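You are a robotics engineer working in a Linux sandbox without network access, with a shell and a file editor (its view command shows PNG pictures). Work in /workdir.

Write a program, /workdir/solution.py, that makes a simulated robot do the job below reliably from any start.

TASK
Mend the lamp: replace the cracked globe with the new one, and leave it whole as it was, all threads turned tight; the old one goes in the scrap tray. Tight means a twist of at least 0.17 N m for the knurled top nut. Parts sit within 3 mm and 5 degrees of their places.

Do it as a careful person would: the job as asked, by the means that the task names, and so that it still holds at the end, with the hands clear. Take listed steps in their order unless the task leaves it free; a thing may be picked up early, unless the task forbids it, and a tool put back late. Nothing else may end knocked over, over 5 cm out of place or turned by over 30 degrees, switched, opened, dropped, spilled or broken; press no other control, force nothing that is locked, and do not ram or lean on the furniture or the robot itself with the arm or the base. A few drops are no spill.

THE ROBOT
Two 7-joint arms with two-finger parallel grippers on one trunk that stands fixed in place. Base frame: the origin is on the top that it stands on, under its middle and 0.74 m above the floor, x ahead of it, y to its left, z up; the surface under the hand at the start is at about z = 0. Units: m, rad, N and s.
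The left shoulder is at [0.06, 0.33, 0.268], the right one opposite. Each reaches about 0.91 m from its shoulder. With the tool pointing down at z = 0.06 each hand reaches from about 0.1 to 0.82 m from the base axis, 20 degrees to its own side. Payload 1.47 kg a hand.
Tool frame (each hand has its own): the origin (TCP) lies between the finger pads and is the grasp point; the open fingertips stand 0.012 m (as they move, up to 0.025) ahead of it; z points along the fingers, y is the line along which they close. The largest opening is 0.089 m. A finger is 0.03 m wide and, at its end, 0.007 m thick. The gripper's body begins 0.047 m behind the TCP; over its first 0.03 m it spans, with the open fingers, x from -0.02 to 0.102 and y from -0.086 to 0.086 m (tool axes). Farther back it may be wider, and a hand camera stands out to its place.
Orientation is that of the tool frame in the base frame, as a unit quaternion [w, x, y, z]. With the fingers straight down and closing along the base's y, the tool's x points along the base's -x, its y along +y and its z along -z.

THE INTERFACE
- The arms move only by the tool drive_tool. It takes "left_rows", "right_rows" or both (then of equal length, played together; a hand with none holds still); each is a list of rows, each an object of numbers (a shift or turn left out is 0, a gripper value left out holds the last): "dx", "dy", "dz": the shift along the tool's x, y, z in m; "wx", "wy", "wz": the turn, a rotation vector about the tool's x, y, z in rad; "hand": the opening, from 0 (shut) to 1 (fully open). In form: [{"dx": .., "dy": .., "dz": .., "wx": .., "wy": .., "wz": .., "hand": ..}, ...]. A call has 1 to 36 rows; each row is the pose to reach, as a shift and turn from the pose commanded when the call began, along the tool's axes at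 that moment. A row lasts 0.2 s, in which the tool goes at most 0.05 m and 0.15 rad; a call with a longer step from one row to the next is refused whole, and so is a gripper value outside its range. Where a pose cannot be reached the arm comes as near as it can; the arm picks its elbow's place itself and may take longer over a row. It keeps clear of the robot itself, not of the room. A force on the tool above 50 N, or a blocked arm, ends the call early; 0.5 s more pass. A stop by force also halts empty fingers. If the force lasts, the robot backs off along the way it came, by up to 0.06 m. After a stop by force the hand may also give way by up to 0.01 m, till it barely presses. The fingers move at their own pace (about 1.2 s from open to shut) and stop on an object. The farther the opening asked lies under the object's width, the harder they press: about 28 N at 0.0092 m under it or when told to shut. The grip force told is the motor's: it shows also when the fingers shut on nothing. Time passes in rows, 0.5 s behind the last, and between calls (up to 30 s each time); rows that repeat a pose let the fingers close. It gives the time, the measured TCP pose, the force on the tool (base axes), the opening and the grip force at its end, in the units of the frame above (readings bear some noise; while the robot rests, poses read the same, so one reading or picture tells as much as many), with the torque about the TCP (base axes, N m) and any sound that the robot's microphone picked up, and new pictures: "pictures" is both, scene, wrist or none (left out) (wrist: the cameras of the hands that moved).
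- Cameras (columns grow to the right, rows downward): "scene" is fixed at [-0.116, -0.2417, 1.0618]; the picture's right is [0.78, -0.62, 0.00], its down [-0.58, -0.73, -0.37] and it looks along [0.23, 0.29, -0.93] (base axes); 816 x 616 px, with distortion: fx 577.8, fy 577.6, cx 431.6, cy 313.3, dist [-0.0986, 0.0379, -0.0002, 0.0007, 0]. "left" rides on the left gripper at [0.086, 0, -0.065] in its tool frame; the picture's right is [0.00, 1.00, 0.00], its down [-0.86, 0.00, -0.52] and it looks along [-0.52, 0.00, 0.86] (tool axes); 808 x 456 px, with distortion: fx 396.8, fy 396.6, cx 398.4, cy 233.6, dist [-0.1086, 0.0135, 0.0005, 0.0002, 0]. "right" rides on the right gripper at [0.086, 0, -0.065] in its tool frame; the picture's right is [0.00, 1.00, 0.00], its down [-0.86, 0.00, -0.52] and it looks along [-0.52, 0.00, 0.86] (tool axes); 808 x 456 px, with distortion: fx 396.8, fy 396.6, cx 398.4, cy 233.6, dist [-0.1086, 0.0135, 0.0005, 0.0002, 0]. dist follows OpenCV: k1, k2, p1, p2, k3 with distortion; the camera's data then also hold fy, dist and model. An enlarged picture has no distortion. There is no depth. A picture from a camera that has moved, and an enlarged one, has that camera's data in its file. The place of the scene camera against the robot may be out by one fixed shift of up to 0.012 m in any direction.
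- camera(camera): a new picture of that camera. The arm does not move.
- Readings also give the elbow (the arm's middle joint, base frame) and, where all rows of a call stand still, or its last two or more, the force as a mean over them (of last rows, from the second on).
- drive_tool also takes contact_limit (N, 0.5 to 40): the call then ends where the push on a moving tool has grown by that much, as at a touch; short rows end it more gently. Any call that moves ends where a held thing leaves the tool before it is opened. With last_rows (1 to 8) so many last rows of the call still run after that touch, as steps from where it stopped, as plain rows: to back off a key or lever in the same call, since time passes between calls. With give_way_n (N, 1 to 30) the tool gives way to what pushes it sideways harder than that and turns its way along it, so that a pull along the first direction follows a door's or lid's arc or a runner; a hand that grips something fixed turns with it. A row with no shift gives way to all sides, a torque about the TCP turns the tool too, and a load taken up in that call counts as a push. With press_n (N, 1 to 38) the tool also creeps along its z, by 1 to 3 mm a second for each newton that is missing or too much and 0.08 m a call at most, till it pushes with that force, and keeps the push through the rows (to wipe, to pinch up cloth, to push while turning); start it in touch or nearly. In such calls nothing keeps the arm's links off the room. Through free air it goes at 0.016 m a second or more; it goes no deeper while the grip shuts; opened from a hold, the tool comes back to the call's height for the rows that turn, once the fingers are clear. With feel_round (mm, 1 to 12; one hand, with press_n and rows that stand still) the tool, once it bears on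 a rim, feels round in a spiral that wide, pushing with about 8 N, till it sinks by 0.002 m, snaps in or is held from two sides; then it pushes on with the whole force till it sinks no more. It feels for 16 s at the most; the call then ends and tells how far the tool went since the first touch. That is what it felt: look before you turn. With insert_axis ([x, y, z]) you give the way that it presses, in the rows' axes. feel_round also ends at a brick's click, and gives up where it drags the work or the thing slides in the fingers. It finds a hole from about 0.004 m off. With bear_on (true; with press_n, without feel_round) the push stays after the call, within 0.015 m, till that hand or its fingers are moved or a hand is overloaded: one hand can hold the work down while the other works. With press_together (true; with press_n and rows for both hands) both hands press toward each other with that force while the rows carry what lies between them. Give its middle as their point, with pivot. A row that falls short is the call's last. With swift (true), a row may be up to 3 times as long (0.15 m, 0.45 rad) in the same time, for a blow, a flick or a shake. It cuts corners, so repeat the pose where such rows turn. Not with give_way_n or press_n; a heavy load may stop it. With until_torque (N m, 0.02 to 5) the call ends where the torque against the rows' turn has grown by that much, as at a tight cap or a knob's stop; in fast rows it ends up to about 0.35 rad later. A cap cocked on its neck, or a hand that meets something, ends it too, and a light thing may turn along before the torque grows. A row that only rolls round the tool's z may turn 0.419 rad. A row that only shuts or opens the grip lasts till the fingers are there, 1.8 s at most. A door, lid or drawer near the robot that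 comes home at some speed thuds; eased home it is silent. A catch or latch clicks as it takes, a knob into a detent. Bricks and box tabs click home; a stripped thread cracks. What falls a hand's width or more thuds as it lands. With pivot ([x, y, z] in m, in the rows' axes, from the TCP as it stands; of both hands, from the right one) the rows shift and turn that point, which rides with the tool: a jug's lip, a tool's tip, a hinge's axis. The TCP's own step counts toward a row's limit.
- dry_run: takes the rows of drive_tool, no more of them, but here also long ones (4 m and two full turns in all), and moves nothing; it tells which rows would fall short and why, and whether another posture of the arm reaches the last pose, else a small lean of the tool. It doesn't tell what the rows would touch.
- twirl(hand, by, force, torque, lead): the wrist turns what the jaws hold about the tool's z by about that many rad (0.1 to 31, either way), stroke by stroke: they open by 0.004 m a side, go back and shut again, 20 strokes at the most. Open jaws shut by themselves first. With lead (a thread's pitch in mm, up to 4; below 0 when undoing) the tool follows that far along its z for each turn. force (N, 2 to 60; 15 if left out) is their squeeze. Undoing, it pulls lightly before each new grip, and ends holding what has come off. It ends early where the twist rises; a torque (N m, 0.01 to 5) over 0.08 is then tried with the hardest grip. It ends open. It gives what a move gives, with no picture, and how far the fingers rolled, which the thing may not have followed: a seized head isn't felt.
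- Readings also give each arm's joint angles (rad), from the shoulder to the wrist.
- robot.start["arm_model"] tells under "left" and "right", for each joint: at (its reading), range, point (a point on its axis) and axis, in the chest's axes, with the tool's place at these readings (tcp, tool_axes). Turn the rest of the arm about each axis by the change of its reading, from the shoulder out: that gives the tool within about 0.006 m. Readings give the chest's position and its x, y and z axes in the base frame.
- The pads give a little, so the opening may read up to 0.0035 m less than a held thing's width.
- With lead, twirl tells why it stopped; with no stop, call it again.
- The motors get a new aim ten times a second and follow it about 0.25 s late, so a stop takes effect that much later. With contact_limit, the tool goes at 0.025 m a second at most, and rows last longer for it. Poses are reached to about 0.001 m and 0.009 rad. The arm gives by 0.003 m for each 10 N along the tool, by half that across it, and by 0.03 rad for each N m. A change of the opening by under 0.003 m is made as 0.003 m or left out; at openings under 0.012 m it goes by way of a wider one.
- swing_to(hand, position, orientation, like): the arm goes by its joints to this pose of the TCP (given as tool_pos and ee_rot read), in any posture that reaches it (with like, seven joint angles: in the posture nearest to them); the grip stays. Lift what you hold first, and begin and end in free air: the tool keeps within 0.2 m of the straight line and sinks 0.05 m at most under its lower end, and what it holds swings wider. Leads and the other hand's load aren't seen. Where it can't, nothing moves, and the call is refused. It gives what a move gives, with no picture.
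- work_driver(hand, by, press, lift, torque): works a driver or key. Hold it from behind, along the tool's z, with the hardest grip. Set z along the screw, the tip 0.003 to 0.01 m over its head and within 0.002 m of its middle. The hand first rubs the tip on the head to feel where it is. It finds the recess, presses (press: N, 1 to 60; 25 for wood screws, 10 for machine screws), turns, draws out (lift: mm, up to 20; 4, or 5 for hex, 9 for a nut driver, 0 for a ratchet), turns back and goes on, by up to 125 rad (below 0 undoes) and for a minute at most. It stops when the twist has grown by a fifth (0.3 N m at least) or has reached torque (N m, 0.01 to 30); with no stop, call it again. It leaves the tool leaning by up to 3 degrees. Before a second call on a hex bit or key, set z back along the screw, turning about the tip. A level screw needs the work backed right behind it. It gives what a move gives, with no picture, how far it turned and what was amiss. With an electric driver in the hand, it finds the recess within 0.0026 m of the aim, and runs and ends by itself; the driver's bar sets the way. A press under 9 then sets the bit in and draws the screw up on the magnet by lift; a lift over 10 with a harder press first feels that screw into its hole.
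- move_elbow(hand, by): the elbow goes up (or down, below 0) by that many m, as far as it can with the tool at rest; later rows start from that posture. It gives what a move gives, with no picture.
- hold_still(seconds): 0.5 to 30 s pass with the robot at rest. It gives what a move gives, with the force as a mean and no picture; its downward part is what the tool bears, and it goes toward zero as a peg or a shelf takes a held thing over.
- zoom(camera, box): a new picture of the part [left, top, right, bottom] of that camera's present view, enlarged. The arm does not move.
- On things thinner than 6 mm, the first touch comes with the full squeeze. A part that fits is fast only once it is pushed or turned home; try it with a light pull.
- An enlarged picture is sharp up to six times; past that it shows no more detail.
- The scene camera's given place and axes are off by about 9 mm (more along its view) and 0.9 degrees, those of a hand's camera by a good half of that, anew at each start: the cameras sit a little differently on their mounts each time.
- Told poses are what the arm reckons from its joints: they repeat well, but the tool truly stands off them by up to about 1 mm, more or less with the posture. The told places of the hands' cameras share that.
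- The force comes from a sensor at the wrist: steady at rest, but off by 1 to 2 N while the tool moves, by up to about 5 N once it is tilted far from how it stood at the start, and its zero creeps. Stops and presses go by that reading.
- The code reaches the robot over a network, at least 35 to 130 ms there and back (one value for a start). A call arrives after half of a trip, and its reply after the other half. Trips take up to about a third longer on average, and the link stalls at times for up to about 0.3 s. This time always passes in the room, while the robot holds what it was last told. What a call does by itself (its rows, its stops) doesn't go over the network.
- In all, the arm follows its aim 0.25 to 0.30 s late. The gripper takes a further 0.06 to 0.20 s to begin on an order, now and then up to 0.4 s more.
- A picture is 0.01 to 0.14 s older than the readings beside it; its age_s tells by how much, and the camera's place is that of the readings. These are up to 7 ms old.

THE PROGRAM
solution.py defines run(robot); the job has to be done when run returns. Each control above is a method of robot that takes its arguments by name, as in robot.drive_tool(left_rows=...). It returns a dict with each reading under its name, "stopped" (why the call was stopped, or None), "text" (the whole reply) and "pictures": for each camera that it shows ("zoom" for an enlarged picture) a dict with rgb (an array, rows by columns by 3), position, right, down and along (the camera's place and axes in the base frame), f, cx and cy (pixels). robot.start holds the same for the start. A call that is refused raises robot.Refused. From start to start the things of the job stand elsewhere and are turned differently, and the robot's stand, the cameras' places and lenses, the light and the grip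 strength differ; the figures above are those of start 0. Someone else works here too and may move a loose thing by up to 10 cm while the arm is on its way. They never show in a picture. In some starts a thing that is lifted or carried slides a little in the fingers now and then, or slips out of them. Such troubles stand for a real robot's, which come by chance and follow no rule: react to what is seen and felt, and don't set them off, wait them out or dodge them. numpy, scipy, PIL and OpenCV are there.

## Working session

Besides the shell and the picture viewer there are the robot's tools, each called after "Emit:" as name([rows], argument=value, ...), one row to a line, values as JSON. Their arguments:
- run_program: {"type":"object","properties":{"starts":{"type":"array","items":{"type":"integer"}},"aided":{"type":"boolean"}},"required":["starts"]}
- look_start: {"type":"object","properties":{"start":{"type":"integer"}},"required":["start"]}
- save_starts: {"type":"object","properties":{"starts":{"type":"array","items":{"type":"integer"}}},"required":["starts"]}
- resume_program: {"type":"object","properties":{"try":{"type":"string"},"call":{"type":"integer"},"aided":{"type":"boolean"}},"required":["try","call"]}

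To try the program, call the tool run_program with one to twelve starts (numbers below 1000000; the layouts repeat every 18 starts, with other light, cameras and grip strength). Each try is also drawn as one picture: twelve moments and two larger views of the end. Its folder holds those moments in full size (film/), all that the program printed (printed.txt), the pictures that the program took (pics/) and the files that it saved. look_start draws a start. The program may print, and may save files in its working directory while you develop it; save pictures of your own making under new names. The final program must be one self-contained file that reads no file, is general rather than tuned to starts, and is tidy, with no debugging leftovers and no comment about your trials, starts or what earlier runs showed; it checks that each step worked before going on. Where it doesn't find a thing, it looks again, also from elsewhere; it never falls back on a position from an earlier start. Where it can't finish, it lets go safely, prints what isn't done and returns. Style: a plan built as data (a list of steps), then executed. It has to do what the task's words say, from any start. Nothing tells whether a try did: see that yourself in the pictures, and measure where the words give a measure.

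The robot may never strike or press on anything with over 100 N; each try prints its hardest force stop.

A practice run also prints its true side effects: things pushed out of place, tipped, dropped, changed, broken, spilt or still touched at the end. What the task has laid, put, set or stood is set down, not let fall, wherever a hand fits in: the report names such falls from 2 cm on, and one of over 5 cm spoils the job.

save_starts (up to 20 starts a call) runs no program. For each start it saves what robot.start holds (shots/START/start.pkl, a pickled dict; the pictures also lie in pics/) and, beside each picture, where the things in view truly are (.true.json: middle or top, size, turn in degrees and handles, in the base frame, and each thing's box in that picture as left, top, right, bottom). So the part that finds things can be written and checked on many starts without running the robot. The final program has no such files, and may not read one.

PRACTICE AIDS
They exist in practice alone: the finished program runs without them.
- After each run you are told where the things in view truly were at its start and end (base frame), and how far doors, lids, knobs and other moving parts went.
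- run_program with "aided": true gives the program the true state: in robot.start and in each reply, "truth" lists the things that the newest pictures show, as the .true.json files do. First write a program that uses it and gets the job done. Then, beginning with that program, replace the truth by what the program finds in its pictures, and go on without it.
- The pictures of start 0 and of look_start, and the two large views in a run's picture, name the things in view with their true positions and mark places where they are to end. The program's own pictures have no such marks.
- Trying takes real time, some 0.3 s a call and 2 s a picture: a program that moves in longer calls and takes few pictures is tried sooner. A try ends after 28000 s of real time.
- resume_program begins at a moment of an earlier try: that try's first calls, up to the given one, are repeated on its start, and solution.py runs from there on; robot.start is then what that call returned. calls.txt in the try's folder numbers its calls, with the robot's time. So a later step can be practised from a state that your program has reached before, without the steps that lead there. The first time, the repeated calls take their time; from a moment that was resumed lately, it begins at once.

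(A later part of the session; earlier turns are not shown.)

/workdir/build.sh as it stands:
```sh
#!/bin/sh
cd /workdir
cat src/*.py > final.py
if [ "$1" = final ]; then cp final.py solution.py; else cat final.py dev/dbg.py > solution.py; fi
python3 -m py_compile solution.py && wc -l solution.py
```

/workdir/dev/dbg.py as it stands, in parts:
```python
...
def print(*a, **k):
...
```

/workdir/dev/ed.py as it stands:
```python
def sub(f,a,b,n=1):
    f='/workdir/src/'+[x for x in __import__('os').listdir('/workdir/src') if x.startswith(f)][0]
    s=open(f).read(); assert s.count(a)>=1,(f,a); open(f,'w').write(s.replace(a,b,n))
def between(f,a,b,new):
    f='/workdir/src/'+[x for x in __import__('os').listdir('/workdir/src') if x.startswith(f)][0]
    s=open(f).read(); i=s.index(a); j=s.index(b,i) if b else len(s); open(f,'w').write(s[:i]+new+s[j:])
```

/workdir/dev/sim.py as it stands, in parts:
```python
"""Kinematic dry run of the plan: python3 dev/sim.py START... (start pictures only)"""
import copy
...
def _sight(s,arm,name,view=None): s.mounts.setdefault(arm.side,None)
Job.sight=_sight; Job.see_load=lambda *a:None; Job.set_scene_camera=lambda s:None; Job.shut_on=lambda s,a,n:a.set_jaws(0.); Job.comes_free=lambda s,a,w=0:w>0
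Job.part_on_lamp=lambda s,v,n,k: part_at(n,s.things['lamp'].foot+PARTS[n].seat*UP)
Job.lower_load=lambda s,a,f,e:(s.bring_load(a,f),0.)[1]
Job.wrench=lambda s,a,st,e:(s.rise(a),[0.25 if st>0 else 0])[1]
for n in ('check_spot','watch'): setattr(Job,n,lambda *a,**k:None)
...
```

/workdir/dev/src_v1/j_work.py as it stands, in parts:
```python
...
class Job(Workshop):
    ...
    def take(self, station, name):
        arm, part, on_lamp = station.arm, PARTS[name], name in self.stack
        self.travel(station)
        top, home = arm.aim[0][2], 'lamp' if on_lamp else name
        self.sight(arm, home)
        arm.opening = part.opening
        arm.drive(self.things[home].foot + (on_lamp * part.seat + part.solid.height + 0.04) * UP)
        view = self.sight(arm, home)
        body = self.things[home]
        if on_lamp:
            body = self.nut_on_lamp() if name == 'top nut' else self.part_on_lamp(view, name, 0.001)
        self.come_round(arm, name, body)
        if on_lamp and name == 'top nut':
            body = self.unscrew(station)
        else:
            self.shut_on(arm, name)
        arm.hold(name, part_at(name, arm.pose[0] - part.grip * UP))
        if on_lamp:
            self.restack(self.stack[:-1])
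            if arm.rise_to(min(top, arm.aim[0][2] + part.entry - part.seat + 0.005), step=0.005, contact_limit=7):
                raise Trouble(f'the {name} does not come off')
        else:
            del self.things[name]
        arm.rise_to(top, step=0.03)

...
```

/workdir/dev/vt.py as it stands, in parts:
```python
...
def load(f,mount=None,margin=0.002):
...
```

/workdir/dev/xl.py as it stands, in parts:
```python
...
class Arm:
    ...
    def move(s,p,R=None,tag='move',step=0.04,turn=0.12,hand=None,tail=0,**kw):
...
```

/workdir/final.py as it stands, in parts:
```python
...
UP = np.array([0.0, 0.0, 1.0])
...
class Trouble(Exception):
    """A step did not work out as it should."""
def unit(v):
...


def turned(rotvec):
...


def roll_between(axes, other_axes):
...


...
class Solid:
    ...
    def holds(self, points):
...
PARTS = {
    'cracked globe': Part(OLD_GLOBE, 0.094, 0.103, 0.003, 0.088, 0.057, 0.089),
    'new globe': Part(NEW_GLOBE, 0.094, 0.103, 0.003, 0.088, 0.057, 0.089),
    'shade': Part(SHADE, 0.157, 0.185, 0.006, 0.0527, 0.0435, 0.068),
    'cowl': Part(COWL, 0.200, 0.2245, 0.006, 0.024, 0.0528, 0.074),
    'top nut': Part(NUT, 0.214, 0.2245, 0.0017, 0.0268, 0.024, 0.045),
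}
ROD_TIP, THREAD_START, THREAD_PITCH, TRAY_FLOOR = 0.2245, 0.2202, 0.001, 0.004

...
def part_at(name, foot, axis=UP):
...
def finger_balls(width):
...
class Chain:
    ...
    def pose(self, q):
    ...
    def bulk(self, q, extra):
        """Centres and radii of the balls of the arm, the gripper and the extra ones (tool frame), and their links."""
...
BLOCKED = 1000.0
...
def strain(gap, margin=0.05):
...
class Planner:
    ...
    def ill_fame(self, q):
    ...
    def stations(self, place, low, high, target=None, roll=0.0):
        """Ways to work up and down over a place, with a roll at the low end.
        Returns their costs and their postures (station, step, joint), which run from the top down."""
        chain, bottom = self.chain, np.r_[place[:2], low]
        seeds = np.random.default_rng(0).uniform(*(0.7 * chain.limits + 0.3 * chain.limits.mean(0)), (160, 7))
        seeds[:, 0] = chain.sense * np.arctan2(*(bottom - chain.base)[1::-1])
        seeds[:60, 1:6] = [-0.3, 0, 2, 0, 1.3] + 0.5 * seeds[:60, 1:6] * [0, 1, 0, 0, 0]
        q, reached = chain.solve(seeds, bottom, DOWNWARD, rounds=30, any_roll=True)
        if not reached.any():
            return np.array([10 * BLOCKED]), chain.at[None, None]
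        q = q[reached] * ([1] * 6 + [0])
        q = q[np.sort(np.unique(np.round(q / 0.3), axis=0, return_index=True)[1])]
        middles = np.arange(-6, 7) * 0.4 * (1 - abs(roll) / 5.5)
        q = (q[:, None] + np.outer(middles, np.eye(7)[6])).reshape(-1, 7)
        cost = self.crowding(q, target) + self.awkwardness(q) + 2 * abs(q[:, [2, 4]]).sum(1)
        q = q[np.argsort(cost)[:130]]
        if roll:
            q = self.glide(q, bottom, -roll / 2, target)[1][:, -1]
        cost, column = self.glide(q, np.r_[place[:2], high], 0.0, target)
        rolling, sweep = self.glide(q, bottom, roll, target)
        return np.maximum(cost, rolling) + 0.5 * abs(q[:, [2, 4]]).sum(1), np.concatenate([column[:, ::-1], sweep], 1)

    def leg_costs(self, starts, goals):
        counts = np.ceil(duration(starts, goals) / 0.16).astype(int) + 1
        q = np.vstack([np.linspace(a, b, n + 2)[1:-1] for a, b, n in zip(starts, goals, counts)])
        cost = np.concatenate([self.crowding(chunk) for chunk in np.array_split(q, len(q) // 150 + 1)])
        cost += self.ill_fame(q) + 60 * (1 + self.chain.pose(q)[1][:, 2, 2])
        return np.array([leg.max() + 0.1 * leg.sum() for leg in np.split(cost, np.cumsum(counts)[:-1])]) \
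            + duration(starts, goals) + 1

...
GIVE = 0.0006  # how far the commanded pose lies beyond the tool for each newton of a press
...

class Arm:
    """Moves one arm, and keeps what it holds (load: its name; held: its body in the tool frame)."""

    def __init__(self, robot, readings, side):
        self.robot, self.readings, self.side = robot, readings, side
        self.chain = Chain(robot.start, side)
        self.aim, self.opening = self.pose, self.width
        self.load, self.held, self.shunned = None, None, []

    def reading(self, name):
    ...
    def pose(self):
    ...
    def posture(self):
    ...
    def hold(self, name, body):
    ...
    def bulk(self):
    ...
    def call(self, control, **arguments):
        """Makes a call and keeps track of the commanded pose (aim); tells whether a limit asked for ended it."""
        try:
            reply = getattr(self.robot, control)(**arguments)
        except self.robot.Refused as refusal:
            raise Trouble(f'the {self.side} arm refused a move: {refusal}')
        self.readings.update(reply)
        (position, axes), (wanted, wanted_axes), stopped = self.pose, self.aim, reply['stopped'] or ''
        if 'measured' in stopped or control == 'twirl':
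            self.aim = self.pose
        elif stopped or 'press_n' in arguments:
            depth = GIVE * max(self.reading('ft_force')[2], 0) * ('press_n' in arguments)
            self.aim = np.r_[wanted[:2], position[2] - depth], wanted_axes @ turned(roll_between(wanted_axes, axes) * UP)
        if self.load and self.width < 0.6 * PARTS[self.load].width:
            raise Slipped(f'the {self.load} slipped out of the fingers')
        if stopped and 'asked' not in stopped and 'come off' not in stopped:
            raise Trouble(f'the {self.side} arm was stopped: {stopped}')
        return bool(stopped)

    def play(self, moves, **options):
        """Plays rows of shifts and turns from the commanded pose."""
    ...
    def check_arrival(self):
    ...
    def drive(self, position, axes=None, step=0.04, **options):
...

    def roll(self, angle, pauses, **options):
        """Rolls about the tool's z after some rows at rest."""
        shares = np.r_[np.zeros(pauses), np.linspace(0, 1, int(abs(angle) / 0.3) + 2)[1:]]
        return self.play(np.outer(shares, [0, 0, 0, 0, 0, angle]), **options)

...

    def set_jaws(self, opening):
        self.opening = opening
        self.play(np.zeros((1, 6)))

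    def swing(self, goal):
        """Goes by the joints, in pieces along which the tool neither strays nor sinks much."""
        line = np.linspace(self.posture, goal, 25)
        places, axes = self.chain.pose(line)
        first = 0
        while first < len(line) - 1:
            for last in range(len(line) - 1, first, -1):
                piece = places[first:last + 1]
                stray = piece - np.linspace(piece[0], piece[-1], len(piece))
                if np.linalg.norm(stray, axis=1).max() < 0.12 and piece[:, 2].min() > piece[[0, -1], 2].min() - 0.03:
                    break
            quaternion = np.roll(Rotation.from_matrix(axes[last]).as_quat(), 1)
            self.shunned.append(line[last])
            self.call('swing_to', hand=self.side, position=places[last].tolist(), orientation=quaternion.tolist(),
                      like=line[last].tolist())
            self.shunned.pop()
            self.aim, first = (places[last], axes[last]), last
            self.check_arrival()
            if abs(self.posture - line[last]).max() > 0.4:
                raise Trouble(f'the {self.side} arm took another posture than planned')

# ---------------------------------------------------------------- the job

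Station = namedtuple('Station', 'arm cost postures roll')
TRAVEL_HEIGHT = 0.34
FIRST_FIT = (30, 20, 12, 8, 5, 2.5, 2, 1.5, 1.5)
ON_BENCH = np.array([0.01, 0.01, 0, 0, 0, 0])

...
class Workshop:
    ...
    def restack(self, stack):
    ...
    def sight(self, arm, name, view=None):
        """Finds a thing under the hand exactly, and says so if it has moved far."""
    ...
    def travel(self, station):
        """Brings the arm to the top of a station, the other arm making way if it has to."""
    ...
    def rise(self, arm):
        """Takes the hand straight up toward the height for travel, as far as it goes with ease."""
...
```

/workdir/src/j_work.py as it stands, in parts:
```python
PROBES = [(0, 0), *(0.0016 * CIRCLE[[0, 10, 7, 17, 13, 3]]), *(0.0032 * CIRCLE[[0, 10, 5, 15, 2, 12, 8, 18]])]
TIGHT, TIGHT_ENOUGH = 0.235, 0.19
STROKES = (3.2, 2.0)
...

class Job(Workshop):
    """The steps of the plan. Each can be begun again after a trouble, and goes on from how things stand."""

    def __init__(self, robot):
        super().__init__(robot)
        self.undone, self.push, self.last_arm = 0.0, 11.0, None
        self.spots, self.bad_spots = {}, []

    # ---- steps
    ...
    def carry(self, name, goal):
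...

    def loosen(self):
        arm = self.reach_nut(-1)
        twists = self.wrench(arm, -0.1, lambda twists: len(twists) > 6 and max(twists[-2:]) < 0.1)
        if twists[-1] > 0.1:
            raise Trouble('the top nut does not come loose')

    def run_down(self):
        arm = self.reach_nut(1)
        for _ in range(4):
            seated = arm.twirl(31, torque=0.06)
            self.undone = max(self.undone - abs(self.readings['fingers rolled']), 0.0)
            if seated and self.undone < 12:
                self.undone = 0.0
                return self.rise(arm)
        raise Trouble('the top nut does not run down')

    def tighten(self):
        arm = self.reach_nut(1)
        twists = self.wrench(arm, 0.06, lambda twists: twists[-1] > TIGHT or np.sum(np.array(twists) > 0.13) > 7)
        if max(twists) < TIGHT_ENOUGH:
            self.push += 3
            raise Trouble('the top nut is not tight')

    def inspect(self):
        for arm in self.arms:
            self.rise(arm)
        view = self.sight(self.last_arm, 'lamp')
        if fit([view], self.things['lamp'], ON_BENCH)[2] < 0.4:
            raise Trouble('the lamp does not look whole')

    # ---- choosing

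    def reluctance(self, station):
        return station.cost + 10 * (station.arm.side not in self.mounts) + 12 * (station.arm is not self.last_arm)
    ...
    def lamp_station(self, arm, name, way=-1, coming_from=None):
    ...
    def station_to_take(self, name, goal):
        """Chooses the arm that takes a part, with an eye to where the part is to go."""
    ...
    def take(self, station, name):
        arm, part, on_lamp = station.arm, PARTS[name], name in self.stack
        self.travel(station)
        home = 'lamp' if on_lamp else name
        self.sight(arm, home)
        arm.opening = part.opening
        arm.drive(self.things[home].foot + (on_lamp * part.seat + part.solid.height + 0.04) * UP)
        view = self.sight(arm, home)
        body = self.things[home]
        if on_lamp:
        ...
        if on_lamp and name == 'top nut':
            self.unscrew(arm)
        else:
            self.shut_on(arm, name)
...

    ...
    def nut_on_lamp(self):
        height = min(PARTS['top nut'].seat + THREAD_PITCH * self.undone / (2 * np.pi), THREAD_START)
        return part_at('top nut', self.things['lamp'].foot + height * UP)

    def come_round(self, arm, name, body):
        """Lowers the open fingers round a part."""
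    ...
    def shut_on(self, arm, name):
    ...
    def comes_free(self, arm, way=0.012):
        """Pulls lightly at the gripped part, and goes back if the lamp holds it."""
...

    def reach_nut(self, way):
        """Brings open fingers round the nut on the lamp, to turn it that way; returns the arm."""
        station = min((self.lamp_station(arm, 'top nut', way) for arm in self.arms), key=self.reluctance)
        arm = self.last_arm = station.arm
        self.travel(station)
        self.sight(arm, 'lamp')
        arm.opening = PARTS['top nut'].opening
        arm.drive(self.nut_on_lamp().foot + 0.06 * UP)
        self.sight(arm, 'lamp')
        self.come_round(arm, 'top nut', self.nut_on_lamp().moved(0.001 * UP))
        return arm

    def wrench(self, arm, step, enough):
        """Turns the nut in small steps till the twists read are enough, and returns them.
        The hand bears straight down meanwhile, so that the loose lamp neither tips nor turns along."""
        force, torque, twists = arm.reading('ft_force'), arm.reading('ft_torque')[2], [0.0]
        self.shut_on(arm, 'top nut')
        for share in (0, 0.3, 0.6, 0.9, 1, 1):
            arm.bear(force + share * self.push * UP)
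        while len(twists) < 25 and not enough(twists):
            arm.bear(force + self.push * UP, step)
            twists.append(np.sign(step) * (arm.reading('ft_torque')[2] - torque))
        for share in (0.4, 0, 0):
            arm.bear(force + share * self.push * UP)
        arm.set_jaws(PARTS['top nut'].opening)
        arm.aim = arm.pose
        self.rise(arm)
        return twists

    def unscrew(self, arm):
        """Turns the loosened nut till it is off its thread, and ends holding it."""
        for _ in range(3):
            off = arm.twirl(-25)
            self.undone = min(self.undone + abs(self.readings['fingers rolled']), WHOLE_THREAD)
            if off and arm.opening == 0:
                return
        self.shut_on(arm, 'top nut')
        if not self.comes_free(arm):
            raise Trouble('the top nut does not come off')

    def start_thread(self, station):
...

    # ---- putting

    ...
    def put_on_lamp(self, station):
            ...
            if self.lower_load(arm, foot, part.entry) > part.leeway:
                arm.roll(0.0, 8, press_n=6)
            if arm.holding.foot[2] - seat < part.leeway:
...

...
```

```bash
cd /workdir; cp -r src dev/src_v2; python3 - <<'E'
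exec(open('dev/ed.py').read())
# planner
sub('g',"+ 0.5 * strain(ground, 0.03) \\","+ 250 * np.maximum(0.03 - ground, 0) \\")
sub('g',"        if not reached.any():\n","        reached &= (abs(q[:, 4]) < 1.4) & (q[:, 5] > 0)\n        if not reached.any():\n")
sub('g',"""        cost += self.ill_fame(q) + 60 * (1 + self.chain.pose(q)[1][:, 2, 2])
""","""        lean = 1 + self.chain.pose(q)[1][:, 2, 2]
        cost += self.ill_fame(q) + 60 * lean + BLOCKED * (lean > 0.2)
""")
# arm
sub('h','''class Arm:''','''class Refusal(Trouble):
    """The robot would not make a move."""


class Arm:''')
sub('h',"raise Trouble(f'the {self.side} arm refused","raise Refusal(f'the {self.side} arm refused")
sub('h',"if 'measured' in stopped or control == 'twirl':","if 'measured' in stopped:")
sub('h',"if stopped and 'asked' not in stopped and 'come off' not in stopped:","if stopped and 'asked' not in stopped:")
between('h','    def roll(','    def set_jaws','''    def settle(self, position, axes):
        """Corrects the free hand till it measures the pose given."""
        for _ in range(2):
            self.aim = self.pose
            if np.linalg.norm(self.aim[0] - position) > 0.0006 or np.linalg.norm(self.aim[1] - axes) > 0.015:
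                self.drive(position, axes)

    def roll(self, angle, advance=0.0, pauses=0, step=0.4, **options):
        """Rolls about the tool's z and advances along it, after some rows at rest."""
        shares = np.r_[np.zeros(pauses), np.linspace(0, 1, int(abs(angle) / step) + 2)[1:]]
        return self.play(np.outer(shares, [0, 0, advance, 0, 0, angle]), **options)

    def bear(self, force, turn=0.0):
        """A small step that brings the force on the gripping tool toward the one given, with a roll."""
        shift = (self.reading('ft_force') - force) * GIVE * [0.2, 0.2, 0.6]
        shift -= 0.3 * shift[2] * unit((self.chain.base - self.aim[0]) * [1, 1, 0])
        self.play([np.r_[shift @ self.aim[1], 0, 0, turn]])

''')
between('h','    def swing(',None,'''    def swing(self, goal):
        """Goes by the joints, in pieces along which the tool neither strays nor sinks much."""
        line = np.linspace(self.posture, goal, 25)
        places, axes = self.chain.pose(line)
        first, longest = 0, len(line)
        while first < len(line) - 1:
            for last in range(min(first + longest, len(line) - 1), first, -1):
                piece = places[first:last + 1]
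                stray = piece - np.linspace(piece[0], piece[-1], len(piece))
                if np.linalg.norm(stray, axis=1).max() < 0.12 and piece[:, 2].min() > piece[[0, -1], 2].min() - 0.03:
                    break
            quaternion = np.roll(Rotation.from_matrix(axes[last]).as_quat(), 1)
            try:
                self.call('swing_to', hand=self.side, position=places[last].tolist(), orientation=quaternion.tolist(),
                          like=line[last].tolist())
            except Refusal:
                longest = (last - first) // 2
                if longest > 2:
                    continue
                self.shunned.append(line[last])
                raise
            self.aim, first = (places[last], axes[last]), last
            self.check_arrival()
            planned, taken = self.chain.bulk(np.array([line[last], self.posture]), finger_balls(self.width))[0]
            if np.linalg.norm(taken - planned, axis=1).max() > 0.05 or abs(self.posture - line[last]).max() > 1:
                raise Trouble(f'the {self.side} arm took another posture than planned')
''')
sub('b',"0.0017, 0.0268, 0.024, 0.045)","0.0017, 0.0278, 0.024, 0.045)")
sub('b',"ROD_TIP, THREAD_START, THREAD_PITCH, TRAY_FLOOR = 0.2245, 0.2202, 0.001, 0.004","ROD_TIP, THREAD_START, THREAD_PITCH, TRAY_FLOOR = 0.2245, 0.2201, 0.001, 0.004")
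# job
between('j','TIGHT, TIGHT_ENOUGH','class Job','''TIGHT, TIGHT_ENOUGH = 0.32, 0.23
STROKES = (np.pi, np.pi / 2)
LEAD = THREAD_PITCH / (2 * np.pi)
WHOLE_THREAD = (THREAD_START - PARTS['top nut'].seat) / LEAD


''')
sub('j',"0.0, 11.0, None","0.0, 13.0, None")
between('j','    def loosen(','    def inspect','''    def loosen(self):
        twists = self.wrench(-0.08, lambda twists: len(twists) > 7 and max(twists[-3:]) < 0.09)
        if max(twists[-3:]) > 0.09:
            self.push = min(self.push + 2, 20)
            raise Trouble('the top nut does not come loose')

    def run_down(self):
        station = self.reach_nut(1)
        arm, axes, stops = station.arm, station.arm.aim[1], 0
        while self.undone > -4 and stops < 3:
            step = 0.4 if self.undone > station.roll + 1.5 else 0.1
            self.shut_on(arm, 'top nut')
            stops = (stops + 1) * self.stroke(arm, station.roll, step=step, until_torque=0.06)
            if stops and self.undone < 1.5:
                break
            self.shift_grip(arm, axes)
        arm.set_jaws(PARTS['top nut'].opening)
        self.rise(arm)
        if self.undone > 7:
            self.carry('top nut', 'lamp')
            raise Trouble('the top nut ran stiff, and was started anew')
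        self.undone = 0.0

    def tighten(self):
        twists = self.wrench(0.06, lambda twists: np.mean(twists[-2:]) > TIGHT or np.sum(np.array(twists) > 0.2) > 7)
        if max(twists) < 0.12:
            self.run_down()
            raise Trouble('the top nut was not yet down')
        if np.median(twists[-3:]) < TIGHT_ENOUGH:
            self.push = min(self.push + 2, 20)
            raise Trouble('the top nut is not tight')

''')
sub('j',"            self.unscrew(arm)\n","            self.unscrew(station)\n")
sub('j',"THREAD_PITCH * self.undone / (2 * np.pi), THREAD_START)","LEAD * max(self.undone, 0), THREAD_START)")
between('j','    def reach_nut(','    # ---- putting','''    def reach_nut(self, way):
        """Brings open fingers round the nut on the lamp, to turn it that way; returns the station."""
        station = min((self.lamp_station(arm, 'top nut', way) for arm in self.arms), key=self.reluctance)
        arm = self.last_arm = station.arm
        self.travel(station)
        self.sight(arm, 'lamp')
        arm.opening = PARTS['top nut'].opening
        arm.drive(self.nut_on_lamp().foot + 0.06 * UP)
        self.sight(arm, 'lamp')
        self.come_round(arm, 'top nut', self.nut_on_lamp())
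        return station

    def grip_flats(self, arm, way):
        """Feels the nut's width at three rolls, and grips it where it is least: there the fingers hold best."""
        widths = []
        for roll in (np.pi / 12, np.pi / 12, None):
            self.shut_on(arm, 'top nut')
            widths.append(arm.width)
            arm.set_jaws(NUT_CLEAR)
            if roll:
                arm.roll(way * roll)
        phase = np.angle(-np.dot(widths, np.exp(2j * np.pi * np.arange(3) / 3))) % (2 * np.pi) / 8
        arm.roll(way * (phase - np.pi / 6))

    def wrench(self, step, enough):
        """Turns the nut in small steps till the twists read are enough or the fingers ride up, and returns them.
        The hand bears straight down meanwhile, so that the loose lamp neither tips nor turns along."""
        way = np.sign(step)
        arm = self.reach_nut(way).arm
        self.grip_flats(arm, way)
        force, torque, twists = arm.reading('ft_force'), arm.reading('ft_torque')[2], [0.0]
        self.shut_on(arm, 'top nut')
        width = arm.width
        for share in (0, 0.4, 0.8, 1, 1, 1):
            arm.bear(force + share * self.push * UP)
        while len(twists) < 30 and not enough(twists) and arm.width < width + 0.0007:
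            arm.bear(force + self.push * UP, step)
            twists.append(way * (arm.reading('ft_torque')[2] - torque))
        for share in (0.3, 0, 0):
            arm.bear(force + share * self.push * UP)
        arm.set_jaws(PARTS['top nut'].opening)
        arm.aim = arm.pose
        self.rise(arm)
        return twists

    def stroke(self, arm, angle, pull=0.0, **options):
        """Turns the gripped nut along its thread; tells whether the twist ended the stroke."""
        halfway = arm.pose[1] @ turned(angle / 2 * UP)
        stopped = arm.roll(angle, LEAD * angle - pull, **options)
        self.undone -= angle / 2 + roll_between(halfway, arm.pose[1])
        return stopped

    def shift_grip(self, arm, axes):
        """Lets the nut go after a stroke, and rolls the hand back to these axes."""
        arm.set_jaws(NUT_CLEAR)
        back = roll_between(arm.aim[1], axes)
        back -= 2 * np.pi * (abs(back) > 2.5 and back * (arm.posture[6]) > 0)
        arm.roll(back)
        arm.settle(self.nut_on_lamp().foot + PARTS['top nut'].grip * UP, axes)

    def unscrew(self, station):
        """Turns the loosened nut till it is off its thread, and ends holding it."""
        arm, axes = station.arm, station.arm.aim[1]
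        for _ in range(int((WHOLE_THREAD - self.undone + 9) / -station.roll)):
            self.shut_on(arm, 'top nut')
            self.stroke(arm, station.roll, 0.0005)
            if self.undone > WHOLE_THREAD - 2 and self.comes_free(arm):
                return
            self.shift_grip(arm, axes)
        self.undone = WHOLE_THREAD
        raise Trouble('the top nut does not come off')

    def start_thread(self, station):
        """Turns the nut, which lies on the rod, till its thread holds."""
        arm = station.arm
        arm.roll(station.roll, pauses=2, step=0.3, press_n=4, until_torque=0.08)
        if self.comes_free(arm):
            arm.hold(self.stack[-1], part_at('top nut', arm.pose[0] - PARTS['top nut'].grip * UP))
            self.restack(self.stack[:-1])
            raise Trouble('the thread did not take the top nut')
        self.undone = WHOLE_THREAD - station.roll

''')
sub('j',"arm.roll(0.0, 8, press_n=6)","arm.roll(0.0, pauses=8, press_n=6)")
sub('j',"LEAD = THREAD","NUT_CLEAR = 0.035  # the opening at which the fingers pass round the nut\nLEAD = THREAD")
E
grep -n "twirl" src/*.py
```

```text
(no output)
```

```bash
cd /workdir; python3 - <<'E'
exec(open('dev/ed.py').read())
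between('j','    def run_down(','    def inspect','''    def run_down(self):
        if 'top nut' not in self.stack:
            self.carry('top nut', 'lamp')
        station = self.reach_nut(1)
        arm, axes, stops = station.arm, station.arm.aim[1], 0
        while self.undone > -4 and stops < 3:
            step = 0.4 if self.undone > station.roll + 1 else 0.1
            rolled = self.stroke(arm, station.roll, step=step, until_torque=0.06)
            stops = stops + 1 if rolled < station.roll - 0.1 else 0
            if stops and self.undone < 1.5:
                break
            self.shift_grip(arm, rolled, axes)
        arm.set_jaws(PARTS['top nut'].opening)
        self.rise(arm)
        if self.undone > 7:
            self.take(self.station_to_take('top nut', 'lamp'), 'top nut')
            raise Trouble('the top nut runs stiff, so it is started anew')

    def tighten(self):
        twists = self.wrench(0.06, lambda twists: np.mean(twists[-2:]) > TIGHT or np.sum(np.array(twists) > 0.2) > 7)
        if np.mean(sorted(twists)[-3:]) < TIGHT_ENOUGH:
            self.push = min(self.push + 2, 20)
            raise Trouble('the top nut is not tight yet')

''')
between('j','    def grip_flats(','    def wrench','''    def face_flats(self, arm, way):
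        """Feels the eight-sided nut's width at three rolls, and turns the fingers to where it is least."""
        widths = []
        for _ in range(3):
            self.shut_on(arm, 'top nut')
            widths.append(arm.width)
            arm.set_jaws(NUT_CLEAR)
            arm.roll(way * np.pi / 12)
        phase = np.angle(-np.dot(widths, np.exp(2j * np.pi * np.arange(3) / 3))) % (2 * np.pi) / 8
        arm.roll(way * (phase - np.pi / 4))

''')
sub('j','self.grip_flats(','self.face_flats(')
sub('j',"""            arm.bear(force + self.push * UP, step)
""","""            arm.bear(force + self.push * UP, step)
            self.undone, width = self.undone - step, min(width, arm.width)
""")
between('j','    def stroke(','    def start_thread','''    def stroke(self, arm, angle, pull=0.0, **options):
        """Grips the nut and turns it along its thread; returns how far the hand rolled."""
        self.shut_on(arm, 'top nut')
        halfway = arm.pose[1] @ turned(angle / 2 * UP)
        arm.roll(angle, LEAD * angle - pull, **options)
        rolled = angle / 2 + roll_between(halfway, arm.pose[1])
        self.undone -= rolled
        return rolled

    def shift_grip(self, arm, rolled, axes):
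        """Lets the nut go after a stroke, and rolls the hand back to these axes."""
        arm.set_jaws(NUT_CLEAR)
        arm.roll(-rolled)
        arm.settle(self.nut_on_lamp().foot + PARTS['top nut'].grip * UP, axes)

    def unscrew(self, station):
        """Turns the loosened nut till it is off its thread, and ends holding it."""
        arm, axes = station.arm, station.arm.aim[1]
        while self.undone < WHOLE_THREAD + 9:
            rolled = self.stroke(arm, station.roll, 0.0005)
            if self.undone > WHOLE_THREAD - 1 and self.comes_free(arm):
                return
            self.shift_grip(arm, rolled, axes)
            if rolled > station.roll / 2:
                raise Trouble('the wrist does not roll')
        self.undone = WHOLE_THREAD
        raise Trouble('the top nut does not come off')

''')
s=open('dev/sim.py').read()
s=s.replace("Job.wrench=lambda s,a,st,e:(s.rise(a),[0.25 if st>0 else 0])[1]","Job.wrench=lambda s,st,e:(s.rise(s.reach_nut(np.sign(st)).arm),[0.3 if st>0 else 0]*3)[1]").replace("Job.comes_free=lambda s,a,w=0:w>0","Job.comes_free=lambda s,a,w=0:w>0 or s.undone>37.9 and sys._getframe(1).f_code.co_name=='unscrew'")
open('dev/sim.py','w').write(s)
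E
./build.sh; nproc; free -g | head -2; export OMP_NUM_THREADS=1; (python3 dev/sim.py 0 3 17 5 23 9 27 > dev/o1.txt 2>&1 &  python3 dev/sim.py 13 31 12 30 1 2 4  > dev/o2.txt 2>&1; wait); cat dev/o1.txt dev/o2.txt
```

```text
1632 solution.py
2
               total        used        free      shared  buff/cache   available
Mem:               3           0           3           0           0           3
--- 0 A
The lamp is mended.
  sim 380 cpu 31 MB 194 wall 0.149 arms 0.015 |1l|0l|7l@ nut(28,7)|1l|4l@cowl(31,-3)|1l|7ll@hade(41,-12)|3ll|40l@lobe(23,25)|21rrl|2l|7l|2l|4l|1l|7l|1l|3l|0l
--- 3 A
The lamp is mended.
  sim 380 cpu 35 MB 197 wall 0.196 arms 0.012 |2l|0l|12l@ nut(11,-20)|1l|18rl@cowl(32,-21)|2l|15rrl@hade(1,-17)|2l|25l@lobe(14,15)|2l|2l|3l|1l|6l|2l|16rl|1l|2l|0l
--- 17 A
The lamp is mended.
  sim 387 cpu 39 MB 197 wall 0.220 arms 0.003 |3l|0l|11l@ nut(20,7)|1l|14rl@cowl(29,-15)|1l|14rrrl@hade(1,-17)|2l|17l@lobe(24,23)|16rrrl|14l|14rrl|1l|5l|2l|13l|2l|3l|1l
--- 5 C
The lamp is mended.
  sim 399 cpu 25 MB 197 wall 0.229 arms 0.022 |17rrrrl|3l|4l@ nut(22,-0)|1l|4l@cowl(31,-21)|1l|1l@hade(31,-8)|0l|10l@lobe(24,16)|18rlll|1ll|1l|1l|4ll|1l|6l|5l|7ll|3l
--- 23 C
The lamp is mended.
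  sim 390 cpu 24 MB 197 wall 0.228 arms 0.013 |18rrrrl|4l|3l@ nut(22,-0)|1l|4l@cowl(31,-21)|1l|1l@hade(31,-8)|0l|10l@lobe(24,17)|18rl|1ll|1l|1l|4ll|1ll|3l|4l|5l|4l
--- 9 D
The lamp is mended.
  sim 380 cpu 24 MB 197 wall 0.024 arms 0.062 |3l|0l|15l@ nut(53,19)|1l|13llll@cowl(29,52)|4lll|12l@hade(50,45)|1l|13rl@lobe(47,3)|5ll|1l|7l|1l|8llll|3l|15l|4l|5l|2l
--- 27 D
The lamp is mended.
  sim 387 cpu 26 MB 197 wall 0.024 arms 0.049 |3l|1l|15llll@ nut(31,55)|3l|8l@cowl(29,46)|5lll|12l@hade(52,43)|1l|13rl@lobe(46,3)|5llll|2l|12l|3lll|9llll|3l|7l|4l|5l|2l
--- 13 F
The lamp is mended.
  sim 363 cpu 35 MB 173 wall 0.026 arms 0.016 |27l|26l|3l@ nut(37,-3)|17ll|2ll@cowl(28,-3)|22l|2ll@hade(34,-15)|32r|2r@lobe(19,-61)|19lrr|30r|2r|26r|8r|24r|6r|32r|32rrr|29r
--- 31 F
The lamp is mended.
  sim 389 cpu 34 MB 179 wall 0.027 arms 0.023 |22l|21l|4l@ nut(20,-0)|23l|2l@cowl(29,-5)|24l|3l@hade(35,-17)|32lr|2r@lobe(19,-62)|9rr|30r|2r|26r|3r|24r|2l|29rll|29rlll|22l
--- 12 E
The lamp is mended.
  sim 419 cpu 45 MB 194 wall 0.079 arms 0.012 |13lrrr|9r|17rr@ nut(26,22)|2rr|17r@cowl(23,9)|0r|26lrr@hade(20,30)|14rrr|5llllr@lobe(15,-7)|17lr|13lllr|27llrr|13llrr|12r|1r|7rr|10rr|11rr|9r
--- 30 E
The lamp is mended.
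  sim 468 cpu 54 MB 195 wall 0.079 arms -0.044 |12rr|8r|38lrr@ nut(-2,24)|1rr|21r@cowl(22,9)|1r|26lrr@hade(20,28)|14rrr|5llllr@lobe(16,-8)|27lr|13lllllr|23lllllrr|13lllllrr|14lllllr|13lr|39lrrr|22rrr|23lllllrr|9r
--- 1 B
The lamp is mended.
  sim 389 cpu 23 MB 195 wall -0.081 arms 0.029 |1r|0r|9rrr@ nut(20,-6)|1rrr|5rr@cowl(58,-14)|1rr|5r@hade(46,-38)|3r|7r@lobe(66,-30)|14lr|1r|5r|3r|5r|1r|5r|1r|3r|0r
--- 2 B
The lamp is mended.
  sim 400 cpu 27 MB 195 wall -0.088 arms 0.033 |3rr|0r|10rr@ nut(61,-26)|1r|3rrr@cowl(17,1)|1rrrrr|5rrr@hade(28,-11)|1rr|2r@lobe(59,-43)|14lr|1r|2r|1r|8r|1r|6r|4r|3r|0r
--- 4 B
The lamp is mended.
  sim 381 cpu 25 MB 195 wall -0.034 arms 0.063 |3r|0r|7r@ nut(56,-27)|1r|7r@cowl(50,-33)|1r|2r@hade(37,-36)|1r|5r@lobe(65,-44)|14lrr|1r|2r|1r|6r|1r|4r|1r|4r|0r
```

```bash
cd /workdir; export OMP_NUM_THREADS=1; (python3 dev/sim.py 1 4 -v > dev/o1.txt 2>&1 &  python3 dev/sim.py 30 -v > dev/o2.txt 2>&1; wait); grep -B3 -A2 WALL dev/o1.txt | head -60; cut -c1-140 dev/o2.txt | head -120
```

```text
   travel right 0.21171029992484033 None
     swing right [ 0.44 -0.2   0.34] [ 0.7  -0.28 -0.31  1.99 -0.09  1.42  0.5 ]
   travel right 9.494001672648153 top nut
       WALL -0.081 at 11 link 4 [-0.02 -0.5   0.51] [ 0.72 -0.73 -0.27  2.13 -0.18  1.72 -2.2 ]
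     swing right [ 0.31 -0.27  0.4 ] [ 0.72 -0.73 -0.27  2.13 -0.18  1.72 -2.2 ]
       WALL -0.081 at 0 link 4 [-0.02 -0.5   0.51] [ 0.72 -0.73 -0.27  2.13 -0.18  1.72 -2.2 ]
     swing right [ 0.19 -0.09  0.4 ] [ 1.14 -0.67 -0.04  2.12 -0.02  1.69 -2.23]
       WALL -0.04 at 0 link 3 [ 0.   -0.46  0.53] [ 1.14 -0.67 -0.04  2.12 -0.02  1.69 -2.23]
     swing right [ 0.2  -0.06  0.34] [ 1.18 -0.59 -0.06  2.25 -0.03  1.48 -1.98]
       WALL -0.019 at 0 link 3 [ 0.02 -0.44  0.54] [ 1.18 -0.59 -0.06  2.25 -0.03  1.48 -1.98]
       WALL -0.018 at 11 link 3 [ 0.02 -0.44  0.54] [ 1.19 -0.59 -0.07  2.25 -0.04  1.48 -1.97]
   travel right 1.221967864733096 None
       WALL -0.028 at 11 link 3 [ 0.04 -0.48  0.52] [ 1.4  -0.71 -0.11  2.14 -0.07  1.7  -2.41]
     swing right [ 0.15 -0.09  0.4 ] [ 1.4  -0.71 -0.11  2.14 -0.07  1.7  -2.41]
       WALL -0.075 at 11 link 4 [-0.01 -0.5   0.51] [ 0.76 -0.69 -0.39  2.08 -0.24  1.71 -1.83]
     swing right [ 0.34 -0.3   0.4 ] [ 0.76 -0.69 -0.39  2.08 -0.24  1.71 -1.83]
       WALL -0.075 at 0 link 4 [-0.01 -0.5   0.51] [ 0.76 -0.69 -0.39  2.08 -0.24  1.71 -1.83]
     swing right [ 0.44 -0.2   0.34] [ 0.79 -0.29 -0.39  1.99 -0.11  1.42 -1.99]
   travel right 5.1124217051975895 cowl
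     swing right [ 0.45 -0.26  0.4 ] [ 0.66 -0.27 -0.4   1.8  -0.1   1.59 -2.13]
     swing right [ 0.57 -0.14  0.34] [ 0.48  0.27 -0.15  1.39  0.04  1.49 -2.36]
   travel right 1.2178571814906392 None
       WALL 0.011 at 11 link 4 [ 0.02 -0.41  0.56] [ 0.2  -0.31 -0.23  1.85 -0.07  1.59 -2.17]
     swing right [ 0.44 -0.37  0.4 ] [ 0.2  -0.31 -0.23  1.85 -0.07  1.59 -2.17]
       WALL 0.011 at 0 link 4 [ 0.02 -0.41  0.56] [ 0.2  -0.31 -0.23  1.85 -0.07  1.59 -2.17]
     swing right [ 0.44 -0.2   0.34] [ 0.46 -0.27 -0.11  1.99 -0.03  1.41 -2.  ]
   travel right 5.340091470296233 shade
       WALL 0.02 at 3 link 4 [-0.   -0.37  0.56] [-0.1  -0.41  0.2   1.98  0.16  1.48 -1.94]
     swing right [ 0.45 -0.37  0.34] [-1.61 -0.79  1.    1.95  0.65  1.66 -1.79]
   travel right 2.801044695400269 None
--
   travel right 0.701201169506313 new globe
     swing right [ 0.44 -0.2   0.34] [ 0.46 -0.27 -0.11  1.99 -0.03  1.41 -0.79]
   travel right 5.341910724054218 None
       WALL 0.02 at 3 link 4 [-0.   -0.37  0.56] [-0.1  -0.41  0.2   1.98  0.16  1.48 -1.07]
     swing right [ 0.46 -0.38  0.34] [-1.61 -0.79  1.    1.95  0.65  1.66 -1.79]
   travel right 3.004344548229714 shade
     swing right [ 0.44 -0.2   0.34] [-0.17 -0.3   0.43  1.99  0.12  1.42 -0.41]
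       WALL 0.019 at 11 link 4 [-0.02 -0.35  0.56] [-0.16 -0.5   0.36  2.28  0.17  1.34 -0.52]
       WALL 0.019 at 0 link 4 [-0.02 -0.35  0.56] [-0.16 -0.5   0.36  2.28  0.17  1.34 -0.52]
   travel right 5.308157723642548 None
     swing right [ 0.57 -0.14  0.34] [ 0.16  0.27  0.24  1.39 -0.06  1.49 -0.86]
   travel right 1.2789102293355747 cowl
     swing right [ 0.44 -0.2   0.34] [ 0.17 -0.27  0.14  1.99  0.04  1.41 -1.2 ]
   travel right 5.024389283345825 None
       WALL -0.028 at 11 link 3 [-0.01 -0.43  0.54] [ 0.98 -0.59  0.08  2.25  0.04  1.48 -0.83]
     swing right [ 0.2  -0.06  0.34] [ 0.98 -0.59  0.08  2.25  0.04  1.48 -0.83]
       WALL -0.028 at 0 link 3 [-0.01 -0.43  0.54] [ 0.98 -0.59  0.08  2.25  0.04  1.48 -0.83]
       WALL -0.028 at 11 link 3 [-0.01 -0.43  0.54] [ 0.97 -0.59  0.09  2.25  0.05  1.48 -0.84]
   travel right 1.105579478897006 top nut
       WALL -0.028 at 0 link 3 [-0.01 -0.43  0.54] [ 0.97 -0.59  0.09  2.25  0.05  1.48 -0.84]
     swing right [ 0.44 -0.2   0.34] [ 0.58 -0.27 -0.21  1.99 -0.06  1.41 -0.51]
   travel right 3.158618681254133 None
--
   travel right 0.7694832429948075 None
     swing right [ 0.44 -0.2   0.34] [-0.17 -0.3   0.43  1.99  0.12  1.42  0.39]
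   travel right 2.4848019974774833 shade
       WALL -0.015 at 11 link 4 [-0.06 -0.36  0.54] [-0.2  -0.59  0.07  2.25  0.04  1.48 -0.02]
     swing right [ 0.36 -0.36  0.34] [-0.2  -0.59  0.07  2.25  0.04  1.48 -0.02]
       WALL -0.015 at 0 link 4 [-0.06 -0.36  0.54] [-0.2  -0.59  0.07  2.25  0.04  1.48 -0.02]
--- 30 E
   travel right 12.080047790590324 None
     swing right [0.27 0.08 0.4 ] [ 1.31 -0.04 -0.22  1.59 -0.01  1.59 -2.46]
     swing right [0.07 0.15 0.34] [ 1.46  0.01  0.09  1.71 -0.    1.42  1.05]
   travel right 8.395931336784393 None
     swing right [0.07 0.15 0.34] [ 1.46  0.01  0.09  1.71 -0.    1.42  1.05]
   travel right 37.819135631168706 top nut
     swing left [-0.18  0.19  0.55] [ 2.6  -0.37  0.    1.42  0.    2.09  2.28]
     swing right [ 0.09 -0.07  0.55] [ 1.56 -0.42 -0.06  1.46 -0.03  2.1   0.63]
     swing right [-0.02  0.24  0.34] [ 1.87  0.38 -0.21  1.24  0.08  1.54  1.65]
   travel right 1.0050128598726282 None
     swing right [0.03 0.08 0.4 ] [ 2.06 -0.22 -0.35  1.76 -0.07  1.58  1.86]
     swing right [0.07 0.15 0.34] [ 1.73  0.01 -0.18  1.71  0.    1.42  2.01]
   travel right 20.80690522985385 cowl
     swing right [0.21 0.09 0.34] [ 1.62 -0.11 -0.38  1.84 -0.04  1.41  2.18]
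   travel right 0.5814693452479748 None
     swing right [0.07 0.15 0.34] [ 1.7   0.01 -0.15  1.71  0.    1.42  2.41]
   travel right 25.827513569714586 shade
     swing left [-0.3   0.11  0.4 ] [ 2.6  -0.17 -0.    1.73  0.    1.58  2.28]
     swing right [0.22 0.06 0.4 ] [ 1.06 -0.16  0.1   1.72  0.02  1.58  2.66]
     swing right [0.2  0.28 0.26] [ 1.23  0.59  0.19  1.15 -0.11  1.41  2.37]
   travel right 13.952513098621477 None
     swing right [0.28 0.02 0.4 ] [ 0.54 -0.19  0.4   1.73  0.07  1.58  1.97]
     swing right [ 0.3 -0.   0.4] [ 0.98 -0.21 -0.04  1.77 -0.01  1.58  2.29]
     swing right [0.07 0.15 0.34] [ 1.37  0.01  0.18  1.71 -0.    1.42  2.39]
   travel right 5.328236240727467 cracked globe
     swing left [0.   0.56 0.58] [ 2.86 -0.73  0.63  1.21  0.33  2.39  1.71]
     swing left [0.08 0.3  0.58] [ 1.59 -0.9   0.02  1.49 -0.1   2.46  2.37]
     swing left [0.15 0.37 0.55] [ 1.17 -0.96 -0.19  1.59 -0.25  2.49  2.6 ]
     swing left [0.29 0.17 0.4 ] [ 0.6  -0.63  0.    2.1   0.    1.67  2.28]
     swing right [ 0.16 -0.08  0.34] [ 1.3  -0.7  -0.07  2.32 -0.04  1.52  2.  ]
   travel right 26.881290695584713 None
     swing left [0.33 0.27 0.55] [ 0.2  -0.37  0.    1.42  0.    2.09  2.28]
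     swing right [0.19 0.18 0.34] [ 0.99  0.2   0.39  1.49 -0.07  1.47  2.33]
   travel right 12.891506429135237 new globe
     swing left [0.29 0.45 0.51] [ 0.22 -0.6  -0.34  1.68 -0.21  2.02  2.9 ]
     swing left [0.12 0.37 0.55] [ 0.96 -0.96 -0.15  1.6  -0.2   2.49  2.63]
     swing left [-0.02  0.25  0.65] [ 1.88 -0.43 -0.    0.93  0.3   2.61  2.39]
     swing left [-0.02  0.26  0.55] [ 2.31 -0.79  0.03  1.63  0.03  2.3   1.6 ]
     swing left [-0.15  0.14  0.55] [ 2.4  -0.37  0.    1.42  0.    2.09  2.28]
     swing right [0.07 0.15 0.34] [ 1.33  0.01  0.22  1.71 -0.    1.42  2.38]
   travel right 23.064555970141456 None
     swing left [-0.18  0.42  0.55] [ 1.98 -0.74  0.56  1.42  0.5   2.31  2.35]
     swing left [0.13 0.28 0.52] [ 2.19 -1.05 -0.16  1.73 -0.21  2.45  2.62]
     swing left [0.37 0.42 0.55] [ 2.26 -1.02 -0.36  1.11 -1.21  2.82  2.23]
     swing left [0.38 0.28 0.5 ] [ 1.01 -0.46 -0.53  1.58 -0.25  1.96  0.98]
     swing left [0.34 0.33 0.4 ] [ 0.   -0.63  0.    2.1   0.    1.67  2.28]
     swing right [0.28 0.08 0.4 ] [ 1.17 -0.02 -0.09  1.57 -0.    1.59  2.42]
     swing right [0.2  0.29 0.26] [ 1.23  0.59  0.19  1.15 -0.11  1.41  2.37]
   travel right 13.499952011877696 shade
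     swing left [0.31 0.49 0.43] [ 0.15 -0.64 -0.42  1.95 -0.25  1.78  2.9 ]
     swing left [0.05 0.44 0.55] [ 0.62 -1.05 -0.15  1.51 -0.28  2.66  2.68]
     swing left [-0.13  0.16  0.47] [ 1.42 -0.78  0.51  1.83  0.27  1.97  2.61]
     swing left [-0.27  0.24  0.4 ] [ 1.68 -0.69  0.73  1.93  0.45  1.75  2.59]
     swing left [-0.3   0.11  0.55] [2.6  0.14 0.   0.87 0.   2.12 2.28]
     swing right [0.27 0.07 0.5 ] [ 1.35  0.05 -0.17  1.2  -0.15  1.88  2.38]
     swing right [0.07 0.15 0.34] [ 1.38  0.01  0.17  1.71 -0.    1.42  2.39]
   travel right 14.141824334507092 None
     swing left [-0.19  0.35  0.55] [ 2.19 -0.57  0.46  1.46  0.3   2.18  2.  ]
     swing left [0.33 0.32 0.55] [ 2.66 -1.08 -0.2   1.2  -0.93  2.93  2.9 ]
     swing left [0.34 0.15 0.57] [ 1.34 -0.14 -0.63  1.08 -0.12  2.19  1.11]
     swing left [0.41 0.16 0.55] [ 1.15 -0.   -0.69  1.06 -0.    2.08  0.86]
     swing left [0.32 0.22 0.55] [ 0.4  -0.37  0.    1.42  0.    2.09  2.28]
     swing right [0.21 0.09 0.34] [ 0.99 -0.11  0.21  1.84  0.02  1.41 -2.5 ]
   travel right 12.74551336427116 cowl
     swing left [0.41 0.57 0.55] [-0.6   0.14  0.    0.87  0.    2.12  2.28]
     swing right [0.07 0.15 0.34] [ 1.35  0.01  0.21  1.71 -0.    1.42 -2.41]
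   travel right 39.30780566224923 None
     swing left [0.21 0.72 0.55] [-1.2   0.14  0.    0.87  0.    2.12  2.28]
     swing right [ 0.14 -0.01  0.4 ] [ 1.56 -0.48 -0.17  1.99 -0.08  1.62 -1.38]
     swing right [ 0.09 -0.07  0.55] [ 1.55 -0.42 -0.05  1.46 -0.02  2.1   0.56]
     swing right [-0.02  0.24  0.34] [ 1.87  0.38 -0.21  1.24  0.08  1.54  1.65]
   travel right 22.39387930145628 top nut
     swing right [0.02 0.08 0.4 ] [ 2.05 -0.2  -0.33  1.75 -0.07  1.58  1.29]
     swing right [0.12 0.04 0.4 ] [ 1.85 -0.34 -0.34  1.87 -0.11  1.6  -0.06]
     swing right [0.07 0.15 0.34] [ 1.71  0.01 -0.16  1.71  0.    1.42 -0.71]
   travel right 22.70508439841074 None
     swing left [0.37 0.21 0.55] [ 0.41 -0.18 -0.02  1.25 -0.01  2.07  2.48]
     swing left [0.33 0.15 0.55] [ 0.64 -0.23 -0.03  1.3  -0.01  2.07  2.51]
     swing left [ 0.15 -0.01  0.7 ] [ 0.63 -0.4   0.35  1.15  0.24  1.71  1.7 ]
     swing left [-0.03  0.31  0.55] [ 1.95 -0.89  0.16  1.62  0.18  2.39  2.41]
     swing left [-0.18  0.19  0.55] [ 2.6  -0.37  0.    1.42  0.    2.09  2.28]
     swing right [0.12 0.02 0.4 ] [ 1.81 -0.41 -0.31  1.93 -0.12  1.61  0.11]
     swing right [0.07 0.15 0.34] [ 1.71  0.01 -0.16  1.71  0.    1.42 -0.71]
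   travel right 8.999714064252773 None
     swing right [0.07 0.15 0.34] [ 1.71  0.01 -0.16  1.71  0.    1.42 -0.71]
The lamp is mended.
  sim 468 cpu 54 MB 191 wall 0.079 arms -0.044 |12rr|8r|38lrr@ nut(-2,24)|1rr|21r@cowl(22,9)|1r|26lrr@hade(20,28)|14rrr|5llllr@lobe(16,-8)|2
```

```bash
cd /workdir; ls runs/024_start37/film runs/024_start37/pics | head -40; grep -n "WALL\|wall" -r dev/*.py | grep -v sim.py | head; python3 - <<'E'
import pickle
for n in (0,1,5,9,12,13):
    s=pickle.load(open(f'/workdir/shots/{n}/start.pkl','rb')); print(n, s['left_elbow'], s['right_elbow'], s['left_tool_pos'], s['right_tool_pos'])
E
```

```text
runs/024_start37/film:
00_0s.png
01_15s.png
02_33s.png
03_44s.png
04_124s.png
05_285s.png
06_340s.png
07_378s.png
08_444s.png
09_494s.png
10_665s.png
11_704s.png

runs/024_start37/pics:
000_left.json
000_left.png
000_right.json
000_right.png
000_scene.json
000_scene.png
003_right.json
003_right.png
006_right.json
006_right.png
008_right.json
008_right.png
009_scene.json
009_scene.png
012_right.json
012_right.png
014_right.json
014_right.png
039_right.json
039_right.png
042_right.json
042_right.png
055_right.json
055_right.png
062_right.json
dev/t11.py:3:WALL={'A':(0,.63),'C':(0,.63),'B':(225,.33),'D':(180,.12),'E':(180,.44),'F':(180,.29)}
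dev/t11.py:6:    st=pickle.load(open(f'/workdir/shots/{n}/start.pkl','rb')); a,d=WALL[LAY[n%18]]; m=9
0 [0.065, 0.333, 0.566] [0.017, -0.4852, 0.518] [0.3797, 0.0944, 0.4656] [0.3008, -0.2511, 0.4672]
1 [0.0949, 0.2951, 0.5618] [0.0081, -0.497, 0.5091] [0.3915, 0.0091, 0.4174] [0.281, -0.2721, 0.478]
5 [0.0809, 0.2981, 0.5631] [0.0181, -0.2149, 0.539] [0.319, -0.0214, 0.4541] [0.3733, -0.4123, 0.4089]
9 [0.031, 0.328, 0.5639] [0.082, -0.2959, 0.5629] [0.3966, 0.5094, 0.4303] [0.3164, 0.0518, 0.3893]
12 [-0.0331, 0.235, 0.534] [0.0758, -0.304, 0.5642] [0.337, 0.4134, 0.3941] [0.3188, 0.0329, 0.407]
13 [0.1209, 0.2589, 0.551] [0.0131, -0.5433, 0.4709] [0.3853, -0.0698, 0.3622] [0.3199, -0.3344, 0.4148]
```

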